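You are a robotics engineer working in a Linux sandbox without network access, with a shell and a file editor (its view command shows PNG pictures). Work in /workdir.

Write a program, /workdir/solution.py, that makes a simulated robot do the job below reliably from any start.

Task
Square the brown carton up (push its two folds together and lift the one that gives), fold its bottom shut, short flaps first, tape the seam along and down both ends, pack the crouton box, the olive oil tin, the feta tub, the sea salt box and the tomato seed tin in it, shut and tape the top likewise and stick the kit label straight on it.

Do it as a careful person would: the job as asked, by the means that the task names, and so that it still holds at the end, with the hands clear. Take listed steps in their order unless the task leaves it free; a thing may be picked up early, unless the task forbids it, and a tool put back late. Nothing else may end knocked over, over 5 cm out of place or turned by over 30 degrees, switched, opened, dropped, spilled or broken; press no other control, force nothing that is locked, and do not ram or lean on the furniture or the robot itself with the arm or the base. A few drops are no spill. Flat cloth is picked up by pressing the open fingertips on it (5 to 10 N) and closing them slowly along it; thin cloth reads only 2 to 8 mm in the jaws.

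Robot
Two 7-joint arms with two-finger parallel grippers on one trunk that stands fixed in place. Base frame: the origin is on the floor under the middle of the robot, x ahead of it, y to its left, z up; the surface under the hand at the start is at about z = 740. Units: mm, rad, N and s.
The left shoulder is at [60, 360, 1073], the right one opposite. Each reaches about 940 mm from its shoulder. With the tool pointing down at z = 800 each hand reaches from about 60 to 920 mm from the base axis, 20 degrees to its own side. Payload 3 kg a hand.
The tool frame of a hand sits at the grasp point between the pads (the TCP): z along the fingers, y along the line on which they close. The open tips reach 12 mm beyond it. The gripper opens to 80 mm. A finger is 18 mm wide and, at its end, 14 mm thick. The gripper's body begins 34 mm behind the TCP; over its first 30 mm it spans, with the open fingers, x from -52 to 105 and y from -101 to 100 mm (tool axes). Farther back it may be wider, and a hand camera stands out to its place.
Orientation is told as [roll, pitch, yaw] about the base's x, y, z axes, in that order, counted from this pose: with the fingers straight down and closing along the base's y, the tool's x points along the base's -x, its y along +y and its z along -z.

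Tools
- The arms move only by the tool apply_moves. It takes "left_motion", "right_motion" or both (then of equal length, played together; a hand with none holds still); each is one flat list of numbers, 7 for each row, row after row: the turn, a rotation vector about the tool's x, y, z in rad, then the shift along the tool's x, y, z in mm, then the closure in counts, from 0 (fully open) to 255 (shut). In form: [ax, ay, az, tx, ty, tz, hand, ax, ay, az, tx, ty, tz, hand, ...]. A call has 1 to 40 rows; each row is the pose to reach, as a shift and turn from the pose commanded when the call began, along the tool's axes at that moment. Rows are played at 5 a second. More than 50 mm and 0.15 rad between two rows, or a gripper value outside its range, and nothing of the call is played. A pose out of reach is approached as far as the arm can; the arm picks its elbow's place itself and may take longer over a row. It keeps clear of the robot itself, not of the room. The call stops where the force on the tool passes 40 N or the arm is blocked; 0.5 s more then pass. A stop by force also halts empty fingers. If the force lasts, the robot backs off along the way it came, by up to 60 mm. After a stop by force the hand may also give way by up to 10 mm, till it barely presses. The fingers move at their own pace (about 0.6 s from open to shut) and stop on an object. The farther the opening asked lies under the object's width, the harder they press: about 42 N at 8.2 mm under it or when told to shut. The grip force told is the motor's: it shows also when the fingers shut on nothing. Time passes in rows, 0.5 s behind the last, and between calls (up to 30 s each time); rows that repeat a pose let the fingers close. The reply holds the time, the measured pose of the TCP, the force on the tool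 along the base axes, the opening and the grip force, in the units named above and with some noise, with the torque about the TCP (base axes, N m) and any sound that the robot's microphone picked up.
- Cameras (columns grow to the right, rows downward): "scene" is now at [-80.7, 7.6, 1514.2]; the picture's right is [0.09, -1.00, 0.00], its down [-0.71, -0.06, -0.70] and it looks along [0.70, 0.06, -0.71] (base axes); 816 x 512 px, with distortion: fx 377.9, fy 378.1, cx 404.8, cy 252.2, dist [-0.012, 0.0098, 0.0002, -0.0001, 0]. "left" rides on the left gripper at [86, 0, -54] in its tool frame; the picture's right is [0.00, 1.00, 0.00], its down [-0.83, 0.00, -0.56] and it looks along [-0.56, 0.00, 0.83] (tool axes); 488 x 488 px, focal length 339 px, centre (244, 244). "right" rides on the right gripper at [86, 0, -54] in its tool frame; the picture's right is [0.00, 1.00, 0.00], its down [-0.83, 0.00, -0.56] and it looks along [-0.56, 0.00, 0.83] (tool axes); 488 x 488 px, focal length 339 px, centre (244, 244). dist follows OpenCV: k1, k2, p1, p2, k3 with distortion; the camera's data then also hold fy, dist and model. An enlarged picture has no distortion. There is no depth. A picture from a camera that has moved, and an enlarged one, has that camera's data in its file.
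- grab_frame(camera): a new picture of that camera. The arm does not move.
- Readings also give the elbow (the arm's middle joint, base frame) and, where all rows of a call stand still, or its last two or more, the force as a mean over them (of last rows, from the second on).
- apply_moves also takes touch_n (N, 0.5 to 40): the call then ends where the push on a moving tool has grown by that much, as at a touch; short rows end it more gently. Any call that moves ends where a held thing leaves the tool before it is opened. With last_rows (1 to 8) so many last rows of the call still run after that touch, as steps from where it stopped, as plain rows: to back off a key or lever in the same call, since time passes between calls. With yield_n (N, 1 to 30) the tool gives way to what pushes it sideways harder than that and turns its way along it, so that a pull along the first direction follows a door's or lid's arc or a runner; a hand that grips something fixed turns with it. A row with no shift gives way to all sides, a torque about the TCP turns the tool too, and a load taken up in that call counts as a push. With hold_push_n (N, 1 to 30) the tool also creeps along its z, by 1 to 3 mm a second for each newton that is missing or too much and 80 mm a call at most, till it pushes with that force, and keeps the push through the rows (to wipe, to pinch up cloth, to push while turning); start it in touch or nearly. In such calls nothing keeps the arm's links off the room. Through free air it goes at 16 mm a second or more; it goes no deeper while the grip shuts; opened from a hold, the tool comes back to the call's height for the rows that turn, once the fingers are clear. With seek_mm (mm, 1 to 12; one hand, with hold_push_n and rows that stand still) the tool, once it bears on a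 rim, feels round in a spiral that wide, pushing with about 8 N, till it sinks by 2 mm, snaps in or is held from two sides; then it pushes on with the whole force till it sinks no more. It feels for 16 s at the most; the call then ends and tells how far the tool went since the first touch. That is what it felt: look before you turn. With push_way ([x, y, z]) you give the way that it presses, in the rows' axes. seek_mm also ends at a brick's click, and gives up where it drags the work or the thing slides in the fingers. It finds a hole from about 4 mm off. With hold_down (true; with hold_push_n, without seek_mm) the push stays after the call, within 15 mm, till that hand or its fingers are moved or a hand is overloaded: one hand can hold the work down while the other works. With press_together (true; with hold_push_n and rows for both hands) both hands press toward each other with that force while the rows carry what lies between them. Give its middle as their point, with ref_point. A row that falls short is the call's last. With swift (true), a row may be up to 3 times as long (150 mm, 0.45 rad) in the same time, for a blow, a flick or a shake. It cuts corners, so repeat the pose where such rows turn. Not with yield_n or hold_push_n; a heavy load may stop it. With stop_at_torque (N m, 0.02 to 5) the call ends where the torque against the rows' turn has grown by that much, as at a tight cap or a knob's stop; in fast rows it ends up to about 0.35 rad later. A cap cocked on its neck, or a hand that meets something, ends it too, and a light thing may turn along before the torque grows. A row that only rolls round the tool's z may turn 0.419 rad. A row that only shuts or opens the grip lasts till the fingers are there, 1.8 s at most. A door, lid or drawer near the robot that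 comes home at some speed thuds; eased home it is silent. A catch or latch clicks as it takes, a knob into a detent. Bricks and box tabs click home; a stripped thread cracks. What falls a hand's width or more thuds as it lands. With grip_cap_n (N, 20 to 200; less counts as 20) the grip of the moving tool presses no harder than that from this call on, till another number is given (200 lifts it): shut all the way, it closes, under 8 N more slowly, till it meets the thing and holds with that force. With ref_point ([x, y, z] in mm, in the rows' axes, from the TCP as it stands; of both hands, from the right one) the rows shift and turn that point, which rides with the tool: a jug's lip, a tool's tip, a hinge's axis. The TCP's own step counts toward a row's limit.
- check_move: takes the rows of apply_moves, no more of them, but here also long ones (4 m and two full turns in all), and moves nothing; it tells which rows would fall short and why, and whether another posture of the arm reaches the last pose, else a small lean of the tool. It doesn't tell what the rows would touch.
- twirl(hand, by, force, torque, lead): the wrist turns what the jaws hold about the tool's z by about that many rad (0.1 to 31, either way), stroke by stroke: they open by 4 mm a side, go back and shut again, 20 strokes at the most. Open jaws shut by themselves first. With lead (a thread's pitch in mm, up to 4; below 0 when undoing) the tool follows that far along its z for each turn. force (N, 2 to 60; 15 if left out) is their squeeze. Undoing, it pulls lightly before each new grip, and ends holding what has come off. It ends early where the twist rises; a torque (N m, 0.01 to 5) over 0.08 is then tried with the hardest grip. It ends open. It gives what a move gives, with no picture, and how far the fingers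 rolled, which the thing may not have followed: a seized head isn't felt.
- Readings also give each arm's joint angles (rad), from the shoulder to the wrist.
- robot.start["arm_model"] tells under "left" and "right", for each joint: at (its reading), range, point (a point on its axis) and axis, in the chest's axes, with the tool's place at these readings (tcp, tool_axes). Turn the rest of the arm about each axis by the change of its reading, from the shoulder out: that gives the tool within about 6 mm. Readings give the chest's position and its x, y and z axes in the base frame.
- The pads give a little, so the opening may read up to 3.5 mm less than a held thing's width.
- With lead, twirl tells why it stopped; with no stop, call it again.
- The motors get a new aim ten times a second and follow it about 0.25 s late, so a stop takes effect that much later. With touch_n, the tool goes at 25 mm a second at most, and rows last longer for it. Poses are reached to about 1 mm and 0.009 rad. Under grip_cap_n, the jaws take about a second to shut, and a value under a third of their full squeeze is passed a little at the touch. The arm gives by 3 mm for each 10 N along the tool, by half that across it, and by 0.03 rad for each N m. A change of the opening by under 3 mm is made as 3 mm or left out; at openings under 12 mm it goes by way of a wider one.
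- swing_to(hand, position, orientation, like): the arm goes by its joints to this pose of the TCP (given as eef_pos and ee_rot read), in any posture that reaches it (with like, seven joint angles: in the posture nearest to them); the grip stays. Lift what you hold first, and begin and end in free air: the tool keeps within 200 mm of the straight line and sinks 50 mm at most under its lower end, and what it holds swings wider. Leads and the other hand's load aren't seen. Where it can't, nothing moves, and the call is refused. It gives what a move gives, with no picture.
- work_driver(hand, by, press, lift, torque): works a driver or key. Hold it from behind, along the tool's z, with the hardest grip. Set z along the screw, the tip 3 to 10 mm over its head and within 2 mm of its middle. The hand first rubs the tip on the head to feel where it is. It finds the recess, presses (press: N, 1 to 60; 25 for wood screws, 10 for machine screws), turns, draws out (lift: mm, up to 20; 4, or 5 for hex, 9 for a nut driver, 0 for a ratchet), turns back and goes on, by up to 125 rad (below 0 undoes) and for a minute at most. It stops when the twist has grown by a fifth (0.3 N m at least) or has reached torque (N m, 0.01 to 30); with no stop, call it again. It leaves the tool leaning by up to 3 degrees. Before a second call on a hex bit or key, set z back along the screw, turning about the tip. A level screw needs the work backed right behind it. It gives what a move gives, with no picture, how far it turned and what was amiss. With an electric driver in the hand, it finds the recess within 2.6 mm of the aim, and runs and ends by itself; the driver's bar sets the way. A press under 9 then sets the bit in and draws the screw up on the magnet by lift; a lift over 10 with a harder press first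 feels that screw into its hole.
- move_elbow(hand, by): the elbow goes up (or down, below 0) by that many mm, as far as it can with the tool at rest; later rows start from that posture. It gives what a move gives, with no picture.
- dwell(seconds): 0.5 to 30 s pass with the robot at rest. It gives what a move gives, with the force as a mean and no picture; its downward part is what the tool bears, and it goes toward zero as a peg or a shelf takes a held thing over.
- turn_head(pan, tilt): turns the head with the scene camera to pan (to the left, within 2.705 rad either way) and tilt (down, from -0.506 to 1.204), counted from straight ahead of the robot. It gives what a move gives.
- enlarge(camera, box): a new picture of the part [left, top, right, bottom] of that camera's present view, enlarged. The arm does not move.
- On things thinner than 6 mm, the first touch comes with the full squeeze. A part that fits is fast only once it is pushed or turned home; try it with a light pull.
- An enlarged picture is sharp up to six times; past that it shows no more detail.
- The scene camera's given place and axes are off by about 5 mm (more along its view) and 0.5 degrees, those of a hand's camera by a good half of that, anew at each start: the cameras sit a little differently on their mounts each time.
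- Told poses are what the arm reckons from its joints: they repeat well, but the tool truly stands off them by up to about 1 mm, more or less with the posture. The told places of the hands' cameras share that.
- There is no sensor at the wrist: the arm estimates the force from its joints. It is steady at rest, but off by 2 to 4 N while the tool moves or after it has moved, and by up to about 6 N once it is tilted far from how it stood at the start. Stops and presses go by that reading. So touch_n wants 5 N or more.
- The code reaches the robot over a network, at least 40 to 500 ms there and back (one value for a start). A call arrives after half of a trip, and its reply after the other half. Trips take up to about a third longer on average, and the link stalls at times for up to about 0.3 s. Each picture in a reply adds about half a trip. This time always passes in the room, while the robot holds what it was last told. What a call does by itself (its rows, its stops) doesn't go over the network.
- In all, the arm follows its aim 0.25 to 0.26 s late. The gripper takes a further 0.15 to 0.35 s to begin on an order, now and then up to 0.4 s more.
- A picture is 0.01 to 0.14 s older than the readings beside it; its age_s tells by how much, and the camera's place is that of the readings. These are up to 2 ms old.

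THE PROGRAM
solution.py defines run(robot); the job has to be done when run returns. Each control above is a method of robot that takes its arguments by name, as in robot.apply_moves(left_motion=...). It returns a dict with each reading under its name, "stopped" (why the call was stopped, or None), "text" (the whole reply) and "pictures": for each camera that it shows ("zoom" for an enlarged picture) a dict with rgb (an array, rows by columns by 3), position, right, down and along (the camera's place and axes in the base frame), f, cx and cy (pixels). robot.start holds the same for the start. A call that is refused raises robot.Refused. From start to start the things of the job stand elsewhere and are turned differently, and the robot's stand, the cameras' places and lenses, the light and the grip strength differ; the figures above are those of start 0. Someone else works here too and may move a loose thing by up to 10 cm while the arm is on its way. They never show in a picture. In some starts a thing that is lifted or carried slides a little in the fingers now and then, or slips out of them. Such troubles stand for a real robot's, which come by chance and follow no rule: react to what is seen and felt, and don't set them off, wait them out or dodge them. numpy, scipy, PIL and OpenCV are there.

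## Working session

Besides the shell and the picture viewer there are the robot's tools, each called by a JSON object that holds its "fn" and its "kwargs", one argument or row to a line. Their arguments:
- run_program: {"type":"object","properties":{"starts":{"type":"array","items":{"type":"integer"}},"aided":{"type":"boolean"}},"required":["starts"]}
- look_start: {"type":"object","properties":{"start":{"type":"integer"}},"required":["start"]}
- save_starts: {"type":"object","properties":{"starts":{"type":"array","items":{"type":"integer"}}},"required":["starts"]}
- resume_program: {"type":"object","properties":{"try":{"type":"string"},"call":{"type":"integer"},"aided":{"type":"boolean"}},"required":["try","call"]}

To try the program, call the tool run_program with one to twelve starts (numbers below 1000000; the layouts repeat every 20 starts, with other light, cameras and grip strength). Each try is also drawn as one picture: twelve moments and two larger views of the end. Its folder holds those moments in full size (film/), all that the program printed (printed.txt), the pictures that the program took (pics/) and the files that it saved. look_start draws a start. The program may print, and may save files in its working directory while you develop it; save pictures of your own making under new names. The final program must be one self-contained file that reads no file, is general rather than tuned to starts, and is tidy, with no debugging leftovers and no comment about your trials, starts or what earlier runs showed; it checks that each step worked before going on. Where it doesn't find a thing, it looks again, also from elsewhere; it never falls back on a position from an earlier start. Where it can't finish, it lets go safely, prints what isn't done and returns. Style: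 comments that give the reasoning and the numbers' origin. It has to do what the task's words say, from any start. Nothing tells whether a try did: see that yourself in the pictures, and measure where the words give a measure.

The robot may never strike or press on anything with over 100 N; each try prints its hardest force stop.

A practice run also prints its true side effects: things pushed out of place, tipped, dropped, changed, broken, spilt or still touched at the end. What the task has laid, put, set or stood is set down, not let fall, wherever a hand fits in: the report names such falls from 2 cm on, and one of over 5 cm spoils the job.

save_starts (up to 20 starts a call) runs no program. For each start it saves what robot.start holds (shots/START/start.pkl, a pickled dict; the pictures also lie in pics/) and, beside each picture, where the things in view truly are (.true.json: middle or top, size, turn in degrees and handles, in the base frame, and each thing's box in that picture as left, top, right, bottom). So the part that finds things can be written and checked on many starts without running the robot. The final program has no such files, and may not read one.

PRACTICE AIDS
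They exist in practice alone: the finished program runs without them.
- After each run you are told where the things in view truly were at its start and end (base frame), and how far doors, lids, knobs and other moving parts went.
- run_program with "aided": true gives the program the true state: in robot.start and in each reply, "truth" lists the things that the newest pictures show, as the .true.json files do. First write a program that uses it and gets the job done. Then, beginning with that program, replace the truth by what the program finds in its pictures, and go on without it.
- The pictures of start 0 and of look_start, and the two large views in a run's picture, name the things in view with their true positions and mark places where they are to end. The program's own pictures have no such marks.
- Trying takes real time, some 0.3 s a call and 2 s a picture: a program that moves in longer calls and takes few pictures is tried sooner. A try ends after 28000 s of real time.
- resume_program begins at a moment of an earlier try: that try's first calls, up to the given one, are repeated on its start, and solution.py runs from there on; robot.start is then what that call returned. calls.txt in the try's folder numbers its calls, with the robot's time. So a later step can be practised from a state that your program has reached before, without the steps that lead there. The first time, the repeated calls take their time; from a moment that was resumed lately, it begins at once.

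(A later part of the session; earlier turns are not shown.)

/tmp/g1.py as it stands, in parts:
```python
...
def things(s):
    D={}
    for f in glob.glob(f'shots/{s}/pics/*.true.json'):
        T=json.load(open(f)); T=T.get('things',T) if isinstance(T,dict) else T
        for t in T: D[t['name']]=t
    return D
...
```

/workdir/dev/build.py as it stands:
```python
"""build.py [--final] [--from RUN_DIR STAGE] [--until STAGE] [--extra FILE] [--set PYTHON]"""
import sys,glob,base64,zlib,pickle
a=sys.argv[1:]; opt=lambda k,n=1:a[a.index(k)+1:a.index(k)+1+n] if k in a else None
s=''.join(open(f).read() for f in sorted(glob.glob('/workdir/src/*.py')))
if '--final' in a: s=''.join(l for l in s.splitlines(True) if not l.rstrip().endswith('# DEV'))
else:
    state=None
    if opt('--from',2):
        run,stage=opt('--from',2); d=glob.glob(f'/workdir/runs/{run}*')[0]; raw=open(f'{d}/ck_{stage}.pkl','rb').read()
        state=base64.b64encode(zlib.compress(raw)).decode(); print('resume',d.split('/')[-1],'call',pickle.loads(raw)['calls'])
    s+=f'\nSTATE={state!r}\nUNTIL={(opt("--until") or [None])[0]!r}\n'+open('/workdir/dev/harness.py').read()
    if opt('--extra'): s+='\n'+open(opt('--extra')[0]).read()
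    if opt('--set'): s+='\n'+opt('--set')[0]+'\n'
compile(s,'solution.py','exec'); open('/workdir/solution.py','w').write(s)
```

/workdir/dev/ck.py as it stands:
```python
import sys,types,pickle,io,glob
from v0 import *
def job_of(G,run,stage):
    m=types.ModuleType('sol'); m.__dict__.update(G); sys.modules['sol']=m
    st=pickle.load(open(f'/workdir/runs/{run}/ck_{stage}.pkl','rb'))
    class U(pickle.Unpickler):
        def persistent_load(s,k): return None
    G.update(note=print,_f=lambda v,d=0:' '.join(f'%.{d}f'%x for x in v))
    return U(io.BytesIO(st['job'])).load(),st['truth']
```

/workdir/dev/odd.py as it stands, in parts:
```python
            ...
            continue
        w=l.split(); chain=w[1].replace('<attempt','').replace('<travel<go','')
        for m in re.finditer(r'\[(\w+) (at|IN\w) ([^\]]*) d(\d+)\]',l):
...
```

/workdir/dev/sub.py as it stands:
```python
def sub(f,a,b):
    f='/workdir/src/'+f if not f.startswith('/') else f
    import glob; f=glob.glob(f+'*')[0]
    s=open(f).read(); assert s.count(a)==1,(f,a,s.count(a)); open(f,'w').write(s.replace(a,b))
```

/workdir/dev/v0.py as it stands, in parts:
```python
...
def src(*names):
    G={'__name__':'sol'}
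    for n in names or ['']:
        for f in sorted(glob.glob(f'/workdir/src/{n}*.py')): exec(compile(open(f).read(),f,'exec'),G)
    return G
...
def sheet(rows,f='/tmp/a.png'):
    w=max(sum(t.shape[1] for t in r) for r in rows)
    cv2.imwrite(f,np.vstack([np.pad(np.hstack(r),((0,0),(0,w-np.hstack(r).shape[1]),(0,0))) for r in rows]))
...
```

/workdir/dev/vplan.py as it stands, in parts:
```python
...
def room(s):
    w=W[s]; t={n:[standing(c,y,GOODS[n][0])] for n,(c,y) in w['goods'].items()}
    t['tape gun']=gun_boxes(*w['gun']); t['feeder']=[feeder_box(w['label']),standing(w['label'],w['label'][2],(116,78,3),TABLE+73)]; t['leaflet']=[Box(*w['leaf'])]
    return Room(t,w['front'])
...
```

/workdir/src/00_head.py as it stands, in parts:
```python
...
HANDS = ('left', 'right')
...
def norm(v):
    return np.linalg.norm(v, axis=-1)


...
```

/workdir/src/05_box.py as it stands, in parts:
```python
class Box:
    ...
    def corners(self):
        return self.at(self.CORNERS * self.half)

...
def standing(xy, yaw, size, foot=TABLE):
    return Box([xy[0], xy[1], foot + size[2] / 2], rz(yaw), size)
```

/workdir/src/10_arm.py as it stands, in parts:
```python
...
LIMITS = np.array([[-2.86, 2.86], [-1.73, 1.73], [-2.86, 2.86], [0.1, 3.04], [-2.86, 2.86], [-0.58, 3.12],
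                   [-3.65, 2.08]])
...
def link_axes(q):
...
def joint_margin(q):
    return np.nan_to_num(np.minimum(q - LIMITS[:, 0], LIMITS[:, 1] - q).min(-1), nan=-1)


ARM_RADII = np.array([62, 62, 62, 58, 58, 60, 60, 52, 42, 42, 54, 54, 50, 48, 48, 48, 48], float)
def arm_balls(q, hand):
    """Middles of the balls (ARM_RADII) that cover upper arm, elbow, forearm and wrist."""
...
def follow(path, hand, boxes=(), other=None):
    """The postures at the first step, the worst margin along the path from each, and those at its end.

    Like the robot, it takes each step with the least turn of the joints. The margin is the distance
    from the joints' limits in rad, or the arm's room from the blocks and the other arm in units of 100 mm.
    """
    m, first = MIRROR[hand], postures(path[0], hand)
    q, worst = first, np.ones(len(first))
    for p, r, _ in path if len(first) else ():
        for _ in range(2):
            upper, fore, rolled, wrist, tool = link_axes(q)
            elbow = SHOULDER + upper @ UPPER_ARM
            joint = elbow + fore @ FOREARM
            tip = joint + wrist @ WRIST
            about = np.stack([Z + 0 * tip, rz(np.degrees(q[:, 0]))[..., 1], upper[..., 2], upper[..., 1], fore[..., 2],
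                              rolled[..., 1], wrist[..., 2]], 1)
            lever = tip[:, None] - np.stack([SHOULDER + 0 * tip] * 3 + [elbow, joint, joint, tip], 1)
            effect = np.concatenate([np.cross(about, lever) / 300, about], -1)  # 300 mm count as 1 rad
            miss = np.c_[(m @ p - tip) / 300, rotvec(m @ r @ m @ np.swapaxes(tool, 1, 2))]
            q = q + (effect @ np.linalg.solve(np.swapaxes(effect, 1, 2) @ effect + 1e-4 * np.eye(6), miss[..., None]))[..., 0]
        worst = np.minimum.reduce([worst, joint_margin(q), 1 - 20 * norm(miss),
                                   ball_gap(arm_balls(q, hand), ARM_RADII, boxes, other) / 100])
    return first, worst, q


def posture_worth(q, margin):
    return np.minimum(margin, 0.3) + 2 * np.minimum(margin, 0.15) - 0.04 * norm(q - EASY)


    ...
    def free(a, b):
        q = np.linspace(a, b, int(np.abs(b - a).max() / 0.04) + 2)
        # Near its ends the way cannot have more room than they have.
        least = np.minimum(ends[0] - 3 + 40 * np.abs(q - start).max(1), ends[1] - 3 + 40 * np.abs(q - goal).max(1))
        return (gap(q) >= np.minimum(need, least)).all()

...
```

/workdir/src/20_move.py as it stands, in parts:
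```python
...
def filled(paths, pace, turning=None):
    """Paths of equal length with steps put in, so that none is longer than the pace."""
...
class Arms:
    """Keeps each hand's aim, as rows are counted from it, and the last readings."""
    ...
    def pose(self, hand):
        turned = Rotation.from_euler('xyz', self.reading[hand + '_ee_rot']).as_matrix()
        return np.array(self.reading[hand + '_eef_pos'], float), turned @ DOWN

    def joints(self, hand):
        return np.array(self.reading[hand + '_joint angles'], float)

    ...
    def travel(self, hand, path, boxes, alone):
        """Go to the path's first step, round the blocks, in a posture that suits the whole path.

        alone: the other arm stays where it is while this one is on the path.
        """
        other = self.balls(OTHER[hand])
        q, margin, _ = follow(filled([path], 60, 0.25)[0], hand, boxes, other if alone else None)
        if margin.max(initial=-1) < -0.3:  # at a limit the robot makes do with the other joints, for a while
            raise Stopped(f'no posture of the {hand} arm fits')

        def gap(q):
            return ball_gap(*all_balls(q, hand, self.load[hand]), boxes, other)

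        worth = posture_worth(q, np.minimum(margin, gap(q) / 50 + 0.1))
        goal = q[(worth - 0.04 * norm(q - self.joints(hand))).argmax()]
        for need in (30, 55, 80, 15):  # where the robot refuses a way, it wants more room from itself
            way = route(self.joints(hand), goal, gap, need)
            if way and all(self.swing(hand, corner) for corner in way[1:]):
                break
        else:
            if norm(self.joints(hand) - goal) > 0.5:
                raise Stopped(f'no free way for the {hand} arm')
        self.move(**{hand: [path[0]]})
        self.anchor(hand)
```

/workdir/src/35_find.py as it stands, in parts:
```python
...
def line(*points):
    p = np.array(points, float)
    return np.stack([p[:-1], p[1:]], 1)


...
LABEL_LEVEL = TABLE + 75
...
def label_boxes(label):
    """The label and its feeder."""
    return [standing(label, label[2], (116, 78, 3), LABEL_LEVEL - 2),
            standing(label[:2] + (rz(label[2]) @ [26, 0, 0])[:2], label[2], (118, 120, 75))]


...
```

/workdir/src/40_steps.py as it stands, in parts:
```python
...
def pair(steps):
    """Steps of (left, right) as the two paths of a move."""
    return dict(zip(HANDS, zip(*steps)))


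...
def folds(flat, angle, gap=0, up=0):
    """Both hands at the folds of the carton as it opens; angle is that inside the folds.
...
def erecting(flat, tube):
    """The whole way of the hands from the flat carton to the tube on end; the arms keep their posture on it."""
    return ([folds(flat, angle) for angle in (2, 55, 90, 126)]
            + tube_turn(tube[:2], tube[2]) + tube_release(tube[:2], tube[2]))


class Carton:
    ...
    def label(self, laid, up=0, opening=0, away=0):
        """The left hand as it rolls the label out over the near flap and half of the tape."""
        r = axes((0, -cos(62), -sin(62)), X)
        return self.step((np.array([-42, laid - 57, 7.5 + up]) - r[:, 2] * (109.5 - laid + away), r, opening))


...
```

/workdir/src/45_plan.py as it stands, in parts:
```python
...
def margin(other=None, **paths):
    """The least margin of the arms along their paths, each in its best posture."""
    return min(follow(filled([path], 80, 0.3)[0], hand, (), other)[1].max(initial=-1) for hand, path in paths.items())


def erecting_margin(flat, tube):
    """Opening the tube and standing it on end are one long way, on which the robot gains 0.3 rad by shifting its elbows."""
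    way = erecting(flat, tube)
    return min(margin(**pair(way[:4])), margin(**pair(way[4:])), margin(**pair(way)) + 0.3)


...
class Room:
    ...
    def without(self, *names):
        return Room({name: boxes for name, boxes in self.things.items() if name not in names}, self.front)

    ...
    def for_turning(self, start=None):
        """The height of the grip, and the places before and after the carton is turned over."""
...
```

View /tmp/a.png

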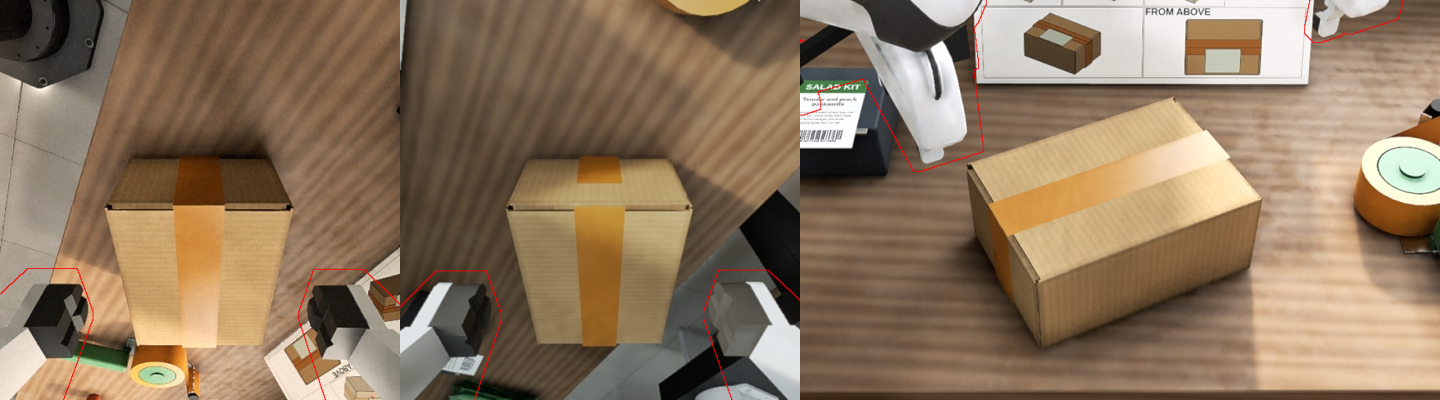

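```bash
cd /workdir && n=$(grep -n "##### tape_top" runs/082_start32/log.txt | cut -d: -f1); sed -n "$n,\$p" runs/082_start32/log.txt | grep -vE "^[0-9]+ (swing|hand<|scene<)" | sed -E 's/<(shut|tape|pack|square_up|stick_label) / /; s/^([0-9]+) move</\1 /; s/travel<go</go</; s/<attempt//g; s/<tape//; s/l:[0-9 -]+F [0-9 -]+o[0-9]+ //' | cut -c1-200 | head -34; for s in 20 24 25 26 28 29 32 34 23; do echo $s $(grep -E "^# (wall -|top|gun off)" runs/082_start$s/log.txt | awk '{ if ($2=="wall") printf "| w%s Fy%s r%s ", $3, $7, $(NF-1); else if ($2=="top") printf "top %s %s ", $4, $NF; else printf "|| off %s %s %s ", $4,$5,$6}'); done
```

```text
##### tape_top
571 go<take_gun<lay_tape t969.2 r:585 -375 898 F 0 0 -1 o42
573 take_gun<lay_tape t971.7 r:604 -374 801 F -1 2 -0 o42
574 take_gun<lay_tape t973.8 r:617 -374 774 F -1 1 1 o42
575 jaws<take_gun<lay_tape t975.7 r:617 -374 774 F -1 0 1 o22
576 nudge<take_gun<lay_tape t977.2 r:617 -374 803 F -0 2 -6 o22 [tape INr 28 -17 18 -57 1 -21 y1 t1]
577 nudge<take_gun<lay_tape t978.8 r:617 -374 883 F 1 3 -4 o22
584 go<come_to_carton<lay_tape t991.1 r:708 -218 1098 F 1 1 -5 o22
587 go<come_to_carton<lay_tape t995.9 r:708 -217 1098 F -1 1 -5 o22
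# carton 615 -15 25.9 0.0 49 47 87 90 False q0.56 TRUE C 691 24 792 y-64 t90 bbf=90 btf=51 bw=90 fbf=90 ftf=47 lbf=90 ltf=87 lw=90 rbf=90 rtf=87 rw=90
# gun grip 1.0 0.0 -5.9 q0.63
# gun off -1.1 0.6 0.8 | handle -1.8 -0.2 0.4 True
591 lay_tape t998.7 r:708 -217 1098 F 1 1 -6 o22
592 lay_tape t1001.4 r:708 -218 1098 F -0 2 -6 o22
593 press<lay_tape t1002.5 r:708 -217 1098 F -0 2 -6 o22
594 press<lay_tape t1003.6 r:708 -217 1098 F -0 2 -6 o22
595 press<lay_tape t1004.7 r:708 -217 1098 F 0 2 -6 o22
596 press<lay_tape t1005.8 r:708 -218 1099 F 0 2 -6 o22
# held -173.9 82.3 F 1 1 -6 T -0.0 -0.1 -0.1 | 1 -0 21 0 True
597 lay_tape t1008.0 r:706 -213 972 F -1 2 -5 o22
598 lay_tape t1009.5 r:694 -189 972 F 1 -0 -5 o22
599 lay_tape t1011.4 r:689 -178 973 F 3 -4 -5 o22
600 lay_tape t1012.5 r:688 -177 972 F 2 -2 -4 o22
601 lay_tape t1013.5 r:688 -176 973 F 2 -3 -4 o22
602 lay_tape t1014.6 r:687 -174 972 F 2 -3 -4 o22 heard: rip
# wall -125.0 -45.0 F 1 -4 -4 T -0.8 -0.1 0.1 | 1 1 21 1 False
603 lay_tape t1018.5 r:677 -155 1027 F 1 0 -2 o22
# corner -105.0 9.5 F 1 -0 -2 T 0.1 0.0 0.1 | 1 1 21 1 False
604 press<lay_tape t1019.5 r:677 -155 1028 F 2 0 -3 o22
605 press<lay_tape t1020.7 r:676 -155 1027 F 3 -0 4 o22 heard: snap, rip
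# top -105.0 7.2 F 2 -1 4 T 0.2 0.1 0.1 | 1 1 21 2 True
606 lay_tape t1023.2 r:639 -79 1027 F 1 -2 3 o22 heard: rip, rip
607 nudge<lay_tape t1024.4 r:639 -79 1027 F 1 -2 4 o22
608 ease<lay_tape t1026.1 r:639 -78 1027 F -1 1 5 o22
20 || off -1.0 1.1 -0.9 | w-129.0 Fy-5 r1 top 7.0 False || off -0.7 0.5 -0.9 | w-129.0 Fy-4 r1 top 6.9 False
24 || off 0.2 0.7 0.2 | w-127.0 Fy-7 r1 top 9.5 False
25 || off 1.1 -0.2 -1.0 | w-129.0 Fy-5 r1 top 8.3 False || off -0.2 -0.1 0.1 | w-129.0 Fy-5 r1 top 7.7 False
26 || off -0.5 0.6 0.4 | w-127.0 Fy-1 r1 top 7.9 False || off -1.0 0.9 0.2 | w-129.0 Fy-4 r1 top 6.6 False
28 || off 0.4 0.9 -0.8 | w-129.0 Fy-5 r1 top 8.1 False || off 0.4 0.2 0.0 | w-127.0 Fy-8 r1 top 9.5 False
29 || off -0.1 0.5 0.4 | w-127.0 Fy-6 r1 top 9.5 False || off -0.4 0.2 -1.1 | w-127.0 Fy-9 r1 top 7.6 False
32 || off -0.9 0.8 -0.3 | w-125.0 Fy-5 r1 top 7.7 False || off -1.1 0.6 0.8 | w-125.0 Fy-4 r1 top 7.2 True || off -0.2 0.7 0.3 | w-125.0 Fy-5 r1 top 7.8 True || off -0.9 0.8 -0.2 | w-125.0 Fy-4 r1 top 7.6 True
34 || off -0.4 0.6 -1.2 | w-127.0 Fy-7 r1 top 8.7 False || off -1.2 0.3 -0.7 | w-129.0 Fy-7 r1 top 6.1 False
23 || off 1.1 -0.3 -0.3 | w-127.0 Fy-5 r1 top 8.7 False
```

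```bash
cd /workdir && ls runs/082_start32 | head -30 | tr '\n' ' '; sed -n 603,606p runs/082_start32/calls.txt | cut -c1-300; for d in runs/08[12]_start*; do echo ${d#runs/} $(grep -E "^# (wall -|corner)" $d/log.txt | awk '{ if ($2=="wall") printf "| w%s Fy%s Tx%s ", $3, $7, $10; else printf "r%s ", $(NF-1)}'); done
```

```text
calls.txt ck_pack.pkl ck_shut_bottom.pkl ck_shut_top.pkl ck_square_up.pkl ck_stand_square.pkl ck_survey.pkl ck_tape_bottom.pkl ck_tape_top.pkl ck_turn_upright.pkl f0869_fail.png film film.png log.txt pics printed.txt solution.py views.pk views.pkl 603 1018.5 s apply_moves
604 1019.5 s apply_moves
605 1020.7 s apply_moves
606 1023.2 s apply_moves
081_start21 | w-127.0 Fy-5 Tx-0.6 r3 | w-127.0 Fy-5 Tx-0.6 r3
081_start22 | w-129.0 Fy-4 Tx-0.3 r2
081_start23
081_start27 | w-127.0 Fy-8 Tx-0.4 r2 | w-127.0 Fy-7 Tx-0.4 r3
081_start30
081_start33 | w-127.0 Fy-3 Tx-0.7 r3 | w-129.0 Fy-5 Tx-0.7 r2
081_start36 | w-127.0 Fy-3 Tx-0.8 r3 | w-125.0 Fy-4 Tx-0.6 r3
081_start38 | w-127.0 Fy-7 Tx-0.7 r3 | w-127.0 Fy-5 Tx-0.8 r3
081_start39 | w-125.0 Fy-7 Tx-1.3 r3 | w-129.0 Fy-5 Tx-0.9 r3
082_start20 | w-129.0 Fy-5 Tx-0.5 r3 | w-129.0 Fy-4 Tx-0.5 r3
082_start23 | w-127.0 Fy-5 Tx-1.0 r3
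082_start24 | w-127.0 Fy-7 Tx-1.0 r3
082_start25 | w-129.0 Fy-5 Tx-0.7 r3 | w-129.0 Fy-5 Tx-0.8 r2
082_start26 | w-127.0 Fy-1 Tx-1.3 r3 | w-129.0 Fy-4 Tx-1.3 r3
082_start28 | w-129.0 Fy-5 Tx-0.4 r3 | w-127.0 Fy-8 Tx-0.5 r3
082_start29 | w-127.0 Fy-6 Tx-0.7 r3 | w-127.0 Fy-9 Tx-0.6 r3
082_start31
082_start32 | w-125.0 Fy-5 Tx-0.6 r2 | w-125.0 Fy-4 Tx-0.8 r1 | w-125.0 Fy-5 Tx-0.7 r1 | w-125.0 Fy-4 Tx-0.9 r1
082_start34 | w-127.0 Fy-7 Tx-0.4 r2 | w-129.0 Fy-7 Tx-0.2 r3
```

```bash
cd /workdir && ./py - <<'EOF'
from sub import sub
sub('67_', "for wall in (-131, -129, -127, -125):", "for wall in range(-131, -118, 2):")
EOF
cat > dev/top.py <<'EOF'
from ck import *
def draw(G,job,places=(),pts=(),k=0.55):
    im=np.full((int(800*k),int(1300*k),3),255,np.uint8); P=lambda p:(int((650-p[1])*k),int((1000-p[0])*k))
    cv2.line(im,P((job.room.front,650)),P((job.room.front,-650)),(0,0,0))
    for x in range(300,901,100): cv2.putText(im,str(x),P((x,645)),0,.35,(0,0,0))
    for y in range(-600,601,200): cv2.putText(im,str(y),P((210,y)),0,.35,(0,0,0))
    for p in job.clutter: cv2.circle(im,P(p),1,(160,160,160),-1)
    def box(b,c): cv2.polylines(im,[cv2.convexHull(np.array([P(p) for p in b.corners()]))],True,c)
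    for n,bs in job.room.things.items():
        for b in bs: box(b,(0,120,0) if n in G['GOODS'] else (0,0,0))
        cv2.putText(im,n.split()[-2:][0][:4],P(bs[0].centre),0,.35,(0,0,0))
    for p,c in zip(places,((255,0,0),(0,0,255),(255,0,255))): box(G['standing'](p,p[2],(177,247,10)),c)
    for Q,c in zip(pts,((255,150,150),(150,150,255))):
        for p in Q[Q[:,2]<830]: cv2.circle(im,P(p),1,c,-1)
    return im
EOF
./py - <<'EOF'
from top import *
G=src(); globals().update(G); f=lambda v:' '.join('%.0f'%x for x in v)
ims=[]
for run,st in (('082_start24','square_up'),('082_start31','square_up')):
    job,T=job_of(G,run,st); room=job.room.without('flat carton')
    h,b,a=room.for_turning(); ims.append(draw(G,job,(b.place,a.place),(b.zone,a.zone)))
job,T=job_of(G,'082_start23','pack'); c=job.carton; im=draw(G,job,[np.r_[c.xy,c.yaw]])
sheet([ims,[im]])
EOF
n=$(grep -n "##### pack" runs/082_start23/log.txt | cut -d: -f1); sed -n "$n,\$p" runs/082_start23/log.txt | grep -E "feta|^#" | sed -E 's/^([0-9]+) move</\1 /; s/<attempt//g; s/ r:[0-9 -]+F [0-9 -]+o[0-9]+//' | cut -c1-170 | tail -12
```

```text
##### pack
# carton 569 19 30.2 -0.2 1 1 -0 0 False q0.62 TRUE C 644 63 792 y-60 t90 bbf=90 btf=1 bw=90 fbf=90 lbf=90 lw=90 rbf=90 rw=90
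# lowered level 784.0 581.9 48.4 783.4 -0 -1 2 -1.9 -0.9 2.4 1.8 0.7 0.9 0.7
# carton 569 19 30.2 -0.2 1 0 0 -0 False q0.67 TRUE C 644 63 792 y-60 t90 bbf=90 btf=1 bw=90 fbf=90 lbf=90 lw=90 rbf=90 rw=90
# packed crouton box 24 88 765 -1 40 true 25 88 767 0 0
# carton 570 19 30.2 -0.1 0 1 1 -0 False q0.66 TRUE C 644 63 792 y-60 t90 bbf=90 btf=1 bw=90 fbf=90 lbf=90 lw=90 rbf=90 rw=90
# lowered level 784.0 601.4 15.2 783.4 -1 -0 -1 -2.0 -0.8 2.5 1.9 1.0 0.6 0.5
# carton 569 19 30.2 -0.2 1 0 0 -0 False q0.68 TRUE C 644 63 792 y-60 t90 bbf=90 btf=1 bw=90 fbf=90 lbf=90 lw=90 rbf=90 rw=90
# packed olive oil tin 27 -91 761 1 32 true 27 -91 763 1 0
406 drag<draw_out<pick<put_in<pack t812.0 l:653 203 788 F 2 -2 5 o12 [feta at 653 203 758 y-105 t0 d66]
# FAILED in pack call 490 Unfinished('cannot pick up the feta tub') ['attempt:1680', 'pack:2399', 'attempt:1680', 'put_in:2385', 'pick:1918']
```

View /tmp/a.png

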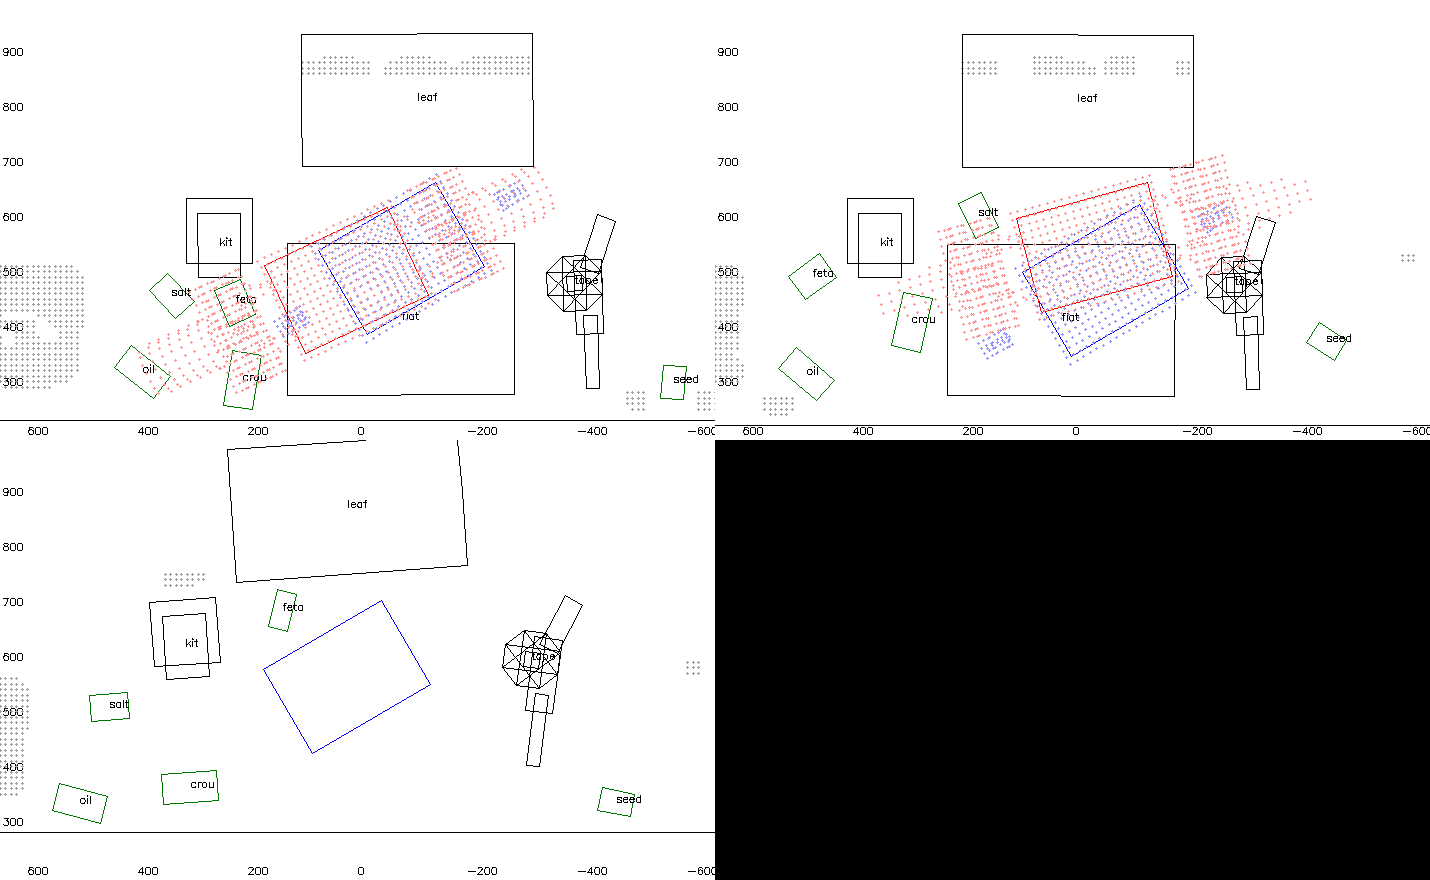

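```bash
cd /workdir && cat > /tmp/x.py <<'EOF'
def run(robot):
    a = Arms(robot)
    for h in HANDS: print(h, np.round(a.joints(h), 2).tolist(), np.round(a.pose(h)[0]))
    print(np.round(np.c_[arm_balls(a.joints('left'), 'left'), ARM_RADII]).astype(int).tolist())
    cv2.imwrite('a.png', robot.enlarge(camera='scene', box=[120, 200, 420, 420])['pictures']['zoom']['rgb'][..., ::-1])
    cv2.imwrite('b.png', robot.grab_frame(camera='right')['pictures']['right']['rgb'][..., ::-1])
EOF
./py dev/build.py --extra /tmp/x.py
```

```text
(no output)
```

{"fn": "resume_program", "kwargs": {
  "try": "082_start24",
  "call": 340
}}

```text
start 24: the program ran to its end; ended at 689 s after 2 calls; force stops 1, the hardest at 44 N; side effects: kit carton right is still touched; kit carton left is still touched; kit label is still touched; picture: runs/083_start24/film.png
truly, at the start (base frame, mm): brown carton middle [419.0, 5.0, 742.0], turned -90.0 degrees; crouton box middle [308.0, 208.0, 760.0], turned 171.0 degrees; brown carton inside top [374.0, 5.0, 828.0], turned -90.0 degrees; olive oil tin middle [323.0, 390.0, 756.0], turned 52.0 degrees; feta tub middle [449.0, 220.0, 758.0], turned -157.0 degrees; sea salt box middle [461.0, 337.0, 756.0], turned -136.0 degrees; tomato seed tin middle [303.0, -574.0, 751.0], turned -4.0 degrees; kit label middle [554.0, 250.0, 815.0], turned -90.0 degrees; brown carton back top flap middle [513.0, -165.0, 752.0], turned to 0.0 degrees (shut 90.0, open 0.0); brown carton back wall middle [419.0, -165.0, 752.0], turned to 178.0 degrees (shut 90.0, open 0.0); brown carton front top flap middle [513.0, 5.0, 742.0], turned to 0.0 degrees (shut 90.0, open 0.0); brown carton left top flap middle [509.0, 40.0, 749.0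], turned to 0.0 degrees (shut 90.0, open 0.0); brown carton left wall middle [419.0, 40.0, 749.0], turned to 2.0 degrees (shut 90.0, open 0.0); brown carton back bottom flap middle [325.0, -165.0, 752.0], turned to 0.0 degrees (shut 90.0, open 0.0); brown carton front bottom flap middle [325.0, 5.0, 742.0], turned to 0.0 degrees (shut 90.0, open 0.0); brown carton left bottom flap middle [329.0, 40.0, 749.0], turned to 0.0 degrees (shut 90.0, open 0.0)
truly, at the end (base frame, mm): brown carton middle [568.0, 55.0, 792.0], turned -65.0 degrees; crouton box middle [534.0, 409.0, 760.0], turned 140.0 degrees; olive oil tin middle [323.0, 390.0, 756.0], turned 52.0 degrees; feta tub middle [417.0, 422.0, 758.0], turned 23.0 degrees; sea salt box middle [461.0, 337.0, 756.0], turned -136.0 degrees; kit label middle [554.0, 250.0, 815.0], turned -90.0 degrees; brown carton right wall middle [542.0, -92.0, 792.0], turned to 90.0 degrees (shut 90.0, open 0.0); brown carton left wall middle [437.0, 128.0, 793.0], turned to 90.0 degrees (shut 90.0, open 0.0); brown carton left top flap middle [437.0, 128.0, 883.0], turned to -0.0 degrees (shut 90.0, open 0.0); brown carton right top flap middle [542.0, -92.0, 882.0], turned to 0.0 degrees (shut 90.0, open 0.0); brown carton right bottom flap middle [523.0, -53.0, 746.0], turned to 89.9 degrees (shut 90.0, open 0.0); brown carton left bottom flap middle [456.0, 89.0, 746.0], turned to 89.9 degrees (shut 90.0, open 0.0); brown carton front bottom flap middle [529.0, 37.0, 742.0], turned to 90.1 degrees (shut 90.0, open 0.0); brown carton back wall middle [411.0, -19.0, 792.0], turned to 90.0 degrees (shut 90.0, open 0.0); brown carton front top flap middle [568.0, 55.0, 886.0], turned to 0.2 degrees (shut 90.0, open 0.0); brown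 carton back top flap middle [412.0, -19.0, 886.0], turned to 0.9 degrees (shut 90.0, open 0.0)
truly, parts that move: brown carton back top flap turns from 90 (shut) to 0 (open) degrees: 0 at the start, 0 to 3.3 on the way, 0.9 at the end; brown carton back wall turns from 90 (shut) to 0 (open) degrees: 178 at the start, 45 to 178 on the way, 90 at the end; brown carton front top flap turns from 90 (shut) to 0 (open) degrees: 0 at the start, -2.4 to 0.8 on the way, 0.2 at the end; brown carton left top flap turns from 90 (shut) to 0 (open) degrees: 0 at the start, 0 to 0 on the way, -0 at the end; brown carton left wall turns from 90 (shut) to 0 (open) degrees: 2 at the start, 2 to 135 on the way, 90 at the end; brown carton back bottom flap turns from 90 (shut) to 0 (open) degrees: 0 at the start, -0.2 to 90.3 on the way, 90.2 at the end; brown carton front bottom flap turns from 90 (shut) to 0 (open) degrees: 0 at the start, -0.2 to 90.3 on the way, 90.1 at the end; brown carton left bottom flap turns from 90 (shut) to 0 (open) degrees: 0 at the start, 0 to 98.8 on the way, 89.9 at the end
left [0.48, 0.42, -0.26, 2.72, 2.27, 1.4, -0.02] [432. 144. 814.]
right [-0.12, 0.84, 0.28, 1.86, 1.04, 1.37, 0.51] [ 548. -107.  804.]
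[[104, 337, 1182, 62], [129, 324, 1246, 62], [151, 313, 1301, 62], [262, 338, 1334, 58], [236, 232, 1323, 58], [333, 274, 1236, 60], [335, 280, 1177, 60], [369, 301, 1120, 52], [411, 325, 1073, 42], [413, 330, 1024, 42], [380, 319, 951, 54], [412, 335, 954, 54], [344, 302, 948, 50], [328, 350, 870, 48], [342, 321, 862, 48], [356, 293, 854, 48], [372, 263, 846, 48]]
```

```bash
cd /workdir && cat > /tmp/p.py <<'EOF'
from sub import sub
sub('35_', '''    """The label and its feeder."""
    return [standing(label, label[2], (116, 78, 3), LABEL_LEVEL - 2),''', '''    """The label, with the room under its free end, and its feeder."""
    return [standing(label, label[2], (116, 78, 76)),''')
sub('10_', '''    Like the robot, it takes each step with the least turn of the joints. The margin is the distance
    from the joints' limits in rad, or the arm's room from the blocks and the other arm in units of 100 mm.
''', '''    Like the robot, it takes each step with the least turn of the joints, and where one is at its limit
    it makes do with the others. The margin is the distance from the limits in rad, or the arm's room
    from the blocks and the other arm in units of 100 mm; it is below 0 where a step is missed.
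''')
sub('10_', '''        for _ in range(2):
            upper, fore, rolled, wrist, tool = link_axes(q)''', '''        free = np.ones(q.shape, bool)
        for _ in range(3):
            upper, fore, rolled, wrist, tool = link_axes(q)''')
sub('10_', "effect = np.concatenate([np.cross(about, lever) / 300, about], -1)  # 300 mm count as 1 rad", "effect = np.concatenate([np.cross(about, lever) / 300, about], -1) * free[..., None]  # 300 mm count as 1 rad")
sub('10_', '''        worst = np.minimum.reduce([worst, joint_margin(q), 1 - 20 * norm(miss),''', '''            free &= (q > LIMITS[:, 0]) & (q < LIMITS[:, 1])
            q = np.clip(q, *LIMITS.T)
        worst = np.minimum.reduce([worst, joint_margin(q), 0.4 - 20 * norm(miss),''')
sub('20_', "margin.max(initial=-1) < -0.3:  # at a limit the robot makes do with the other joints, for a while", "margin.max(initial=-1) < -0.2:")
sub('45_', '''    """Opening the tube and standing it on end are one long way, on which the robot gains 0.3 rad by shifting its elbows."""''', '''    """Opening the tube and standing it on end are one long way; on the whole of it a joint may get to its limit."""''')
sub('45_', "margin(**pair(way)) + 0.3)", "margin(**pair(way)) + 0.15)")
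EOF
./py /tmp/p.py; ./py - <<'EOF'
from ck import *
G=src(); globals().update(G)
for flat,tube in (((378,40,8),(450,-40,40)),((400,0,-8),(470,-60,30)),((399,-99,8),(510,-120,30)),((441,-37,18),(550,-80,40)),((547,32,0),(510,60,30)),((491,32,-8),(570,0,30))):
    way=pair([folds(flat,2,8,110)]+erecting(np.array(flat,float),np.array(tube,float)))
    for h in HANDS:
        P=filled([way[h]],60,.25)[0]; f,w,l=follow(P,h); i=posture_worth(f,w).argmax()
        Q=np.array([follow(P[:k],h)[2][i] for k in range(1,len(P)+1,2)]); m=np.minimum(Q-LIMITS[:,0],LIMITS[:,1]-Q)
        print(flat,h,'%.2f'%w[i],'q0',f[i].round(1),'least',m.min(0).round(2),'at',m.min(1).argmin()*2,len(P))
EOF
```

```text
(378, 40, 8) left -0.11 q0 [-0.8  0.3  1.3  2.6  2.6 -0.5 -3.6] least [1.31 0.11 1.08 0.12 0.   0.   0.  ] at 6 34
(378, 40, 8) right 0.29 q0 [ 0.2 -0.   0.4  2.7 -0.3  0.6 -0.9] least [2.49 0.86 2.32 0.29 1.33 0.86 1.17] at 0 34
(400, 0, -8) left 0.15 q0 [ 0.7 -0.1 -0.3  2.8  0.1  0.4 -1.5] least [0.61 0.91 0.85 0.17 0.64 0.68 1.15] at 32 33
(400, 0, -8) right 0.17 q0 [ 0.8 -0.2 -0.3  2.9 -0.4  0.6 -0.6] least [0.43 0.71 0.56 0.17 1.23 0.77 1.34] at 0 34
(399, -99, 8) left 0.21 q0 [ 0.4 -0.1  0.3  2.8  0.2  0.3 -0.9] least [2.29 1.33 2.4  0.21 0.45 0.56 1.25] at 0 34
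(399, -99, 8) right 0.18 q0 [ 0.2 -0.1 -0.1  2.9 -0.5  0.5 -1.1] least [2.12 0.71 2.11 0.18 1.55 0.6  1.17] at 8 34
(441, -37, 18) left 0.13 q0 [ 0.2 -0.1  0.5  2.9  0.4  0.3 -0.9] least [2.44 1.33 1.92 0.13 0.31 0.51 1.27] at 0 34
(441, -37, 18) right 0.33 q0 [ 0.   0.1  0.2  2.6 -0.5  0.5 -1.2] least [2.65 0.36 2.48 0.46 1.52 0.72 1.18] at 30 34
(547, 32, 0) left 0.15 q0 [ 0.3  0.2 -0.1  2.5  0.2  0.5 -1.5] least [2.44 1.25 2.65 0.15 0.91 0.81 1.19] at 32 33
(547, 32, 0) right 0.35 q0 [ 0.2  0.2  0.2  2.3 -0.4  0.7 -0.9] least [2.13 0.71 1.78 0.65 1.3  1.03 1.25] at 14 34
(491, 32, -8) left 0.33 q0 [ 0.   0.1  0.2  2.6  0.1  0.5 -1.6] least [2.7  1.28 2.55 0.33 0.81 0.76 1.24] at 32 33
(491, 32, -8) right 0.30 q0 [ 0.4  0.1  0.   2.6 -0.3  0.6 -0.7] least [2.36 0.64 2.5  0.46 1.31 0.97 1.26] at 0 34
```

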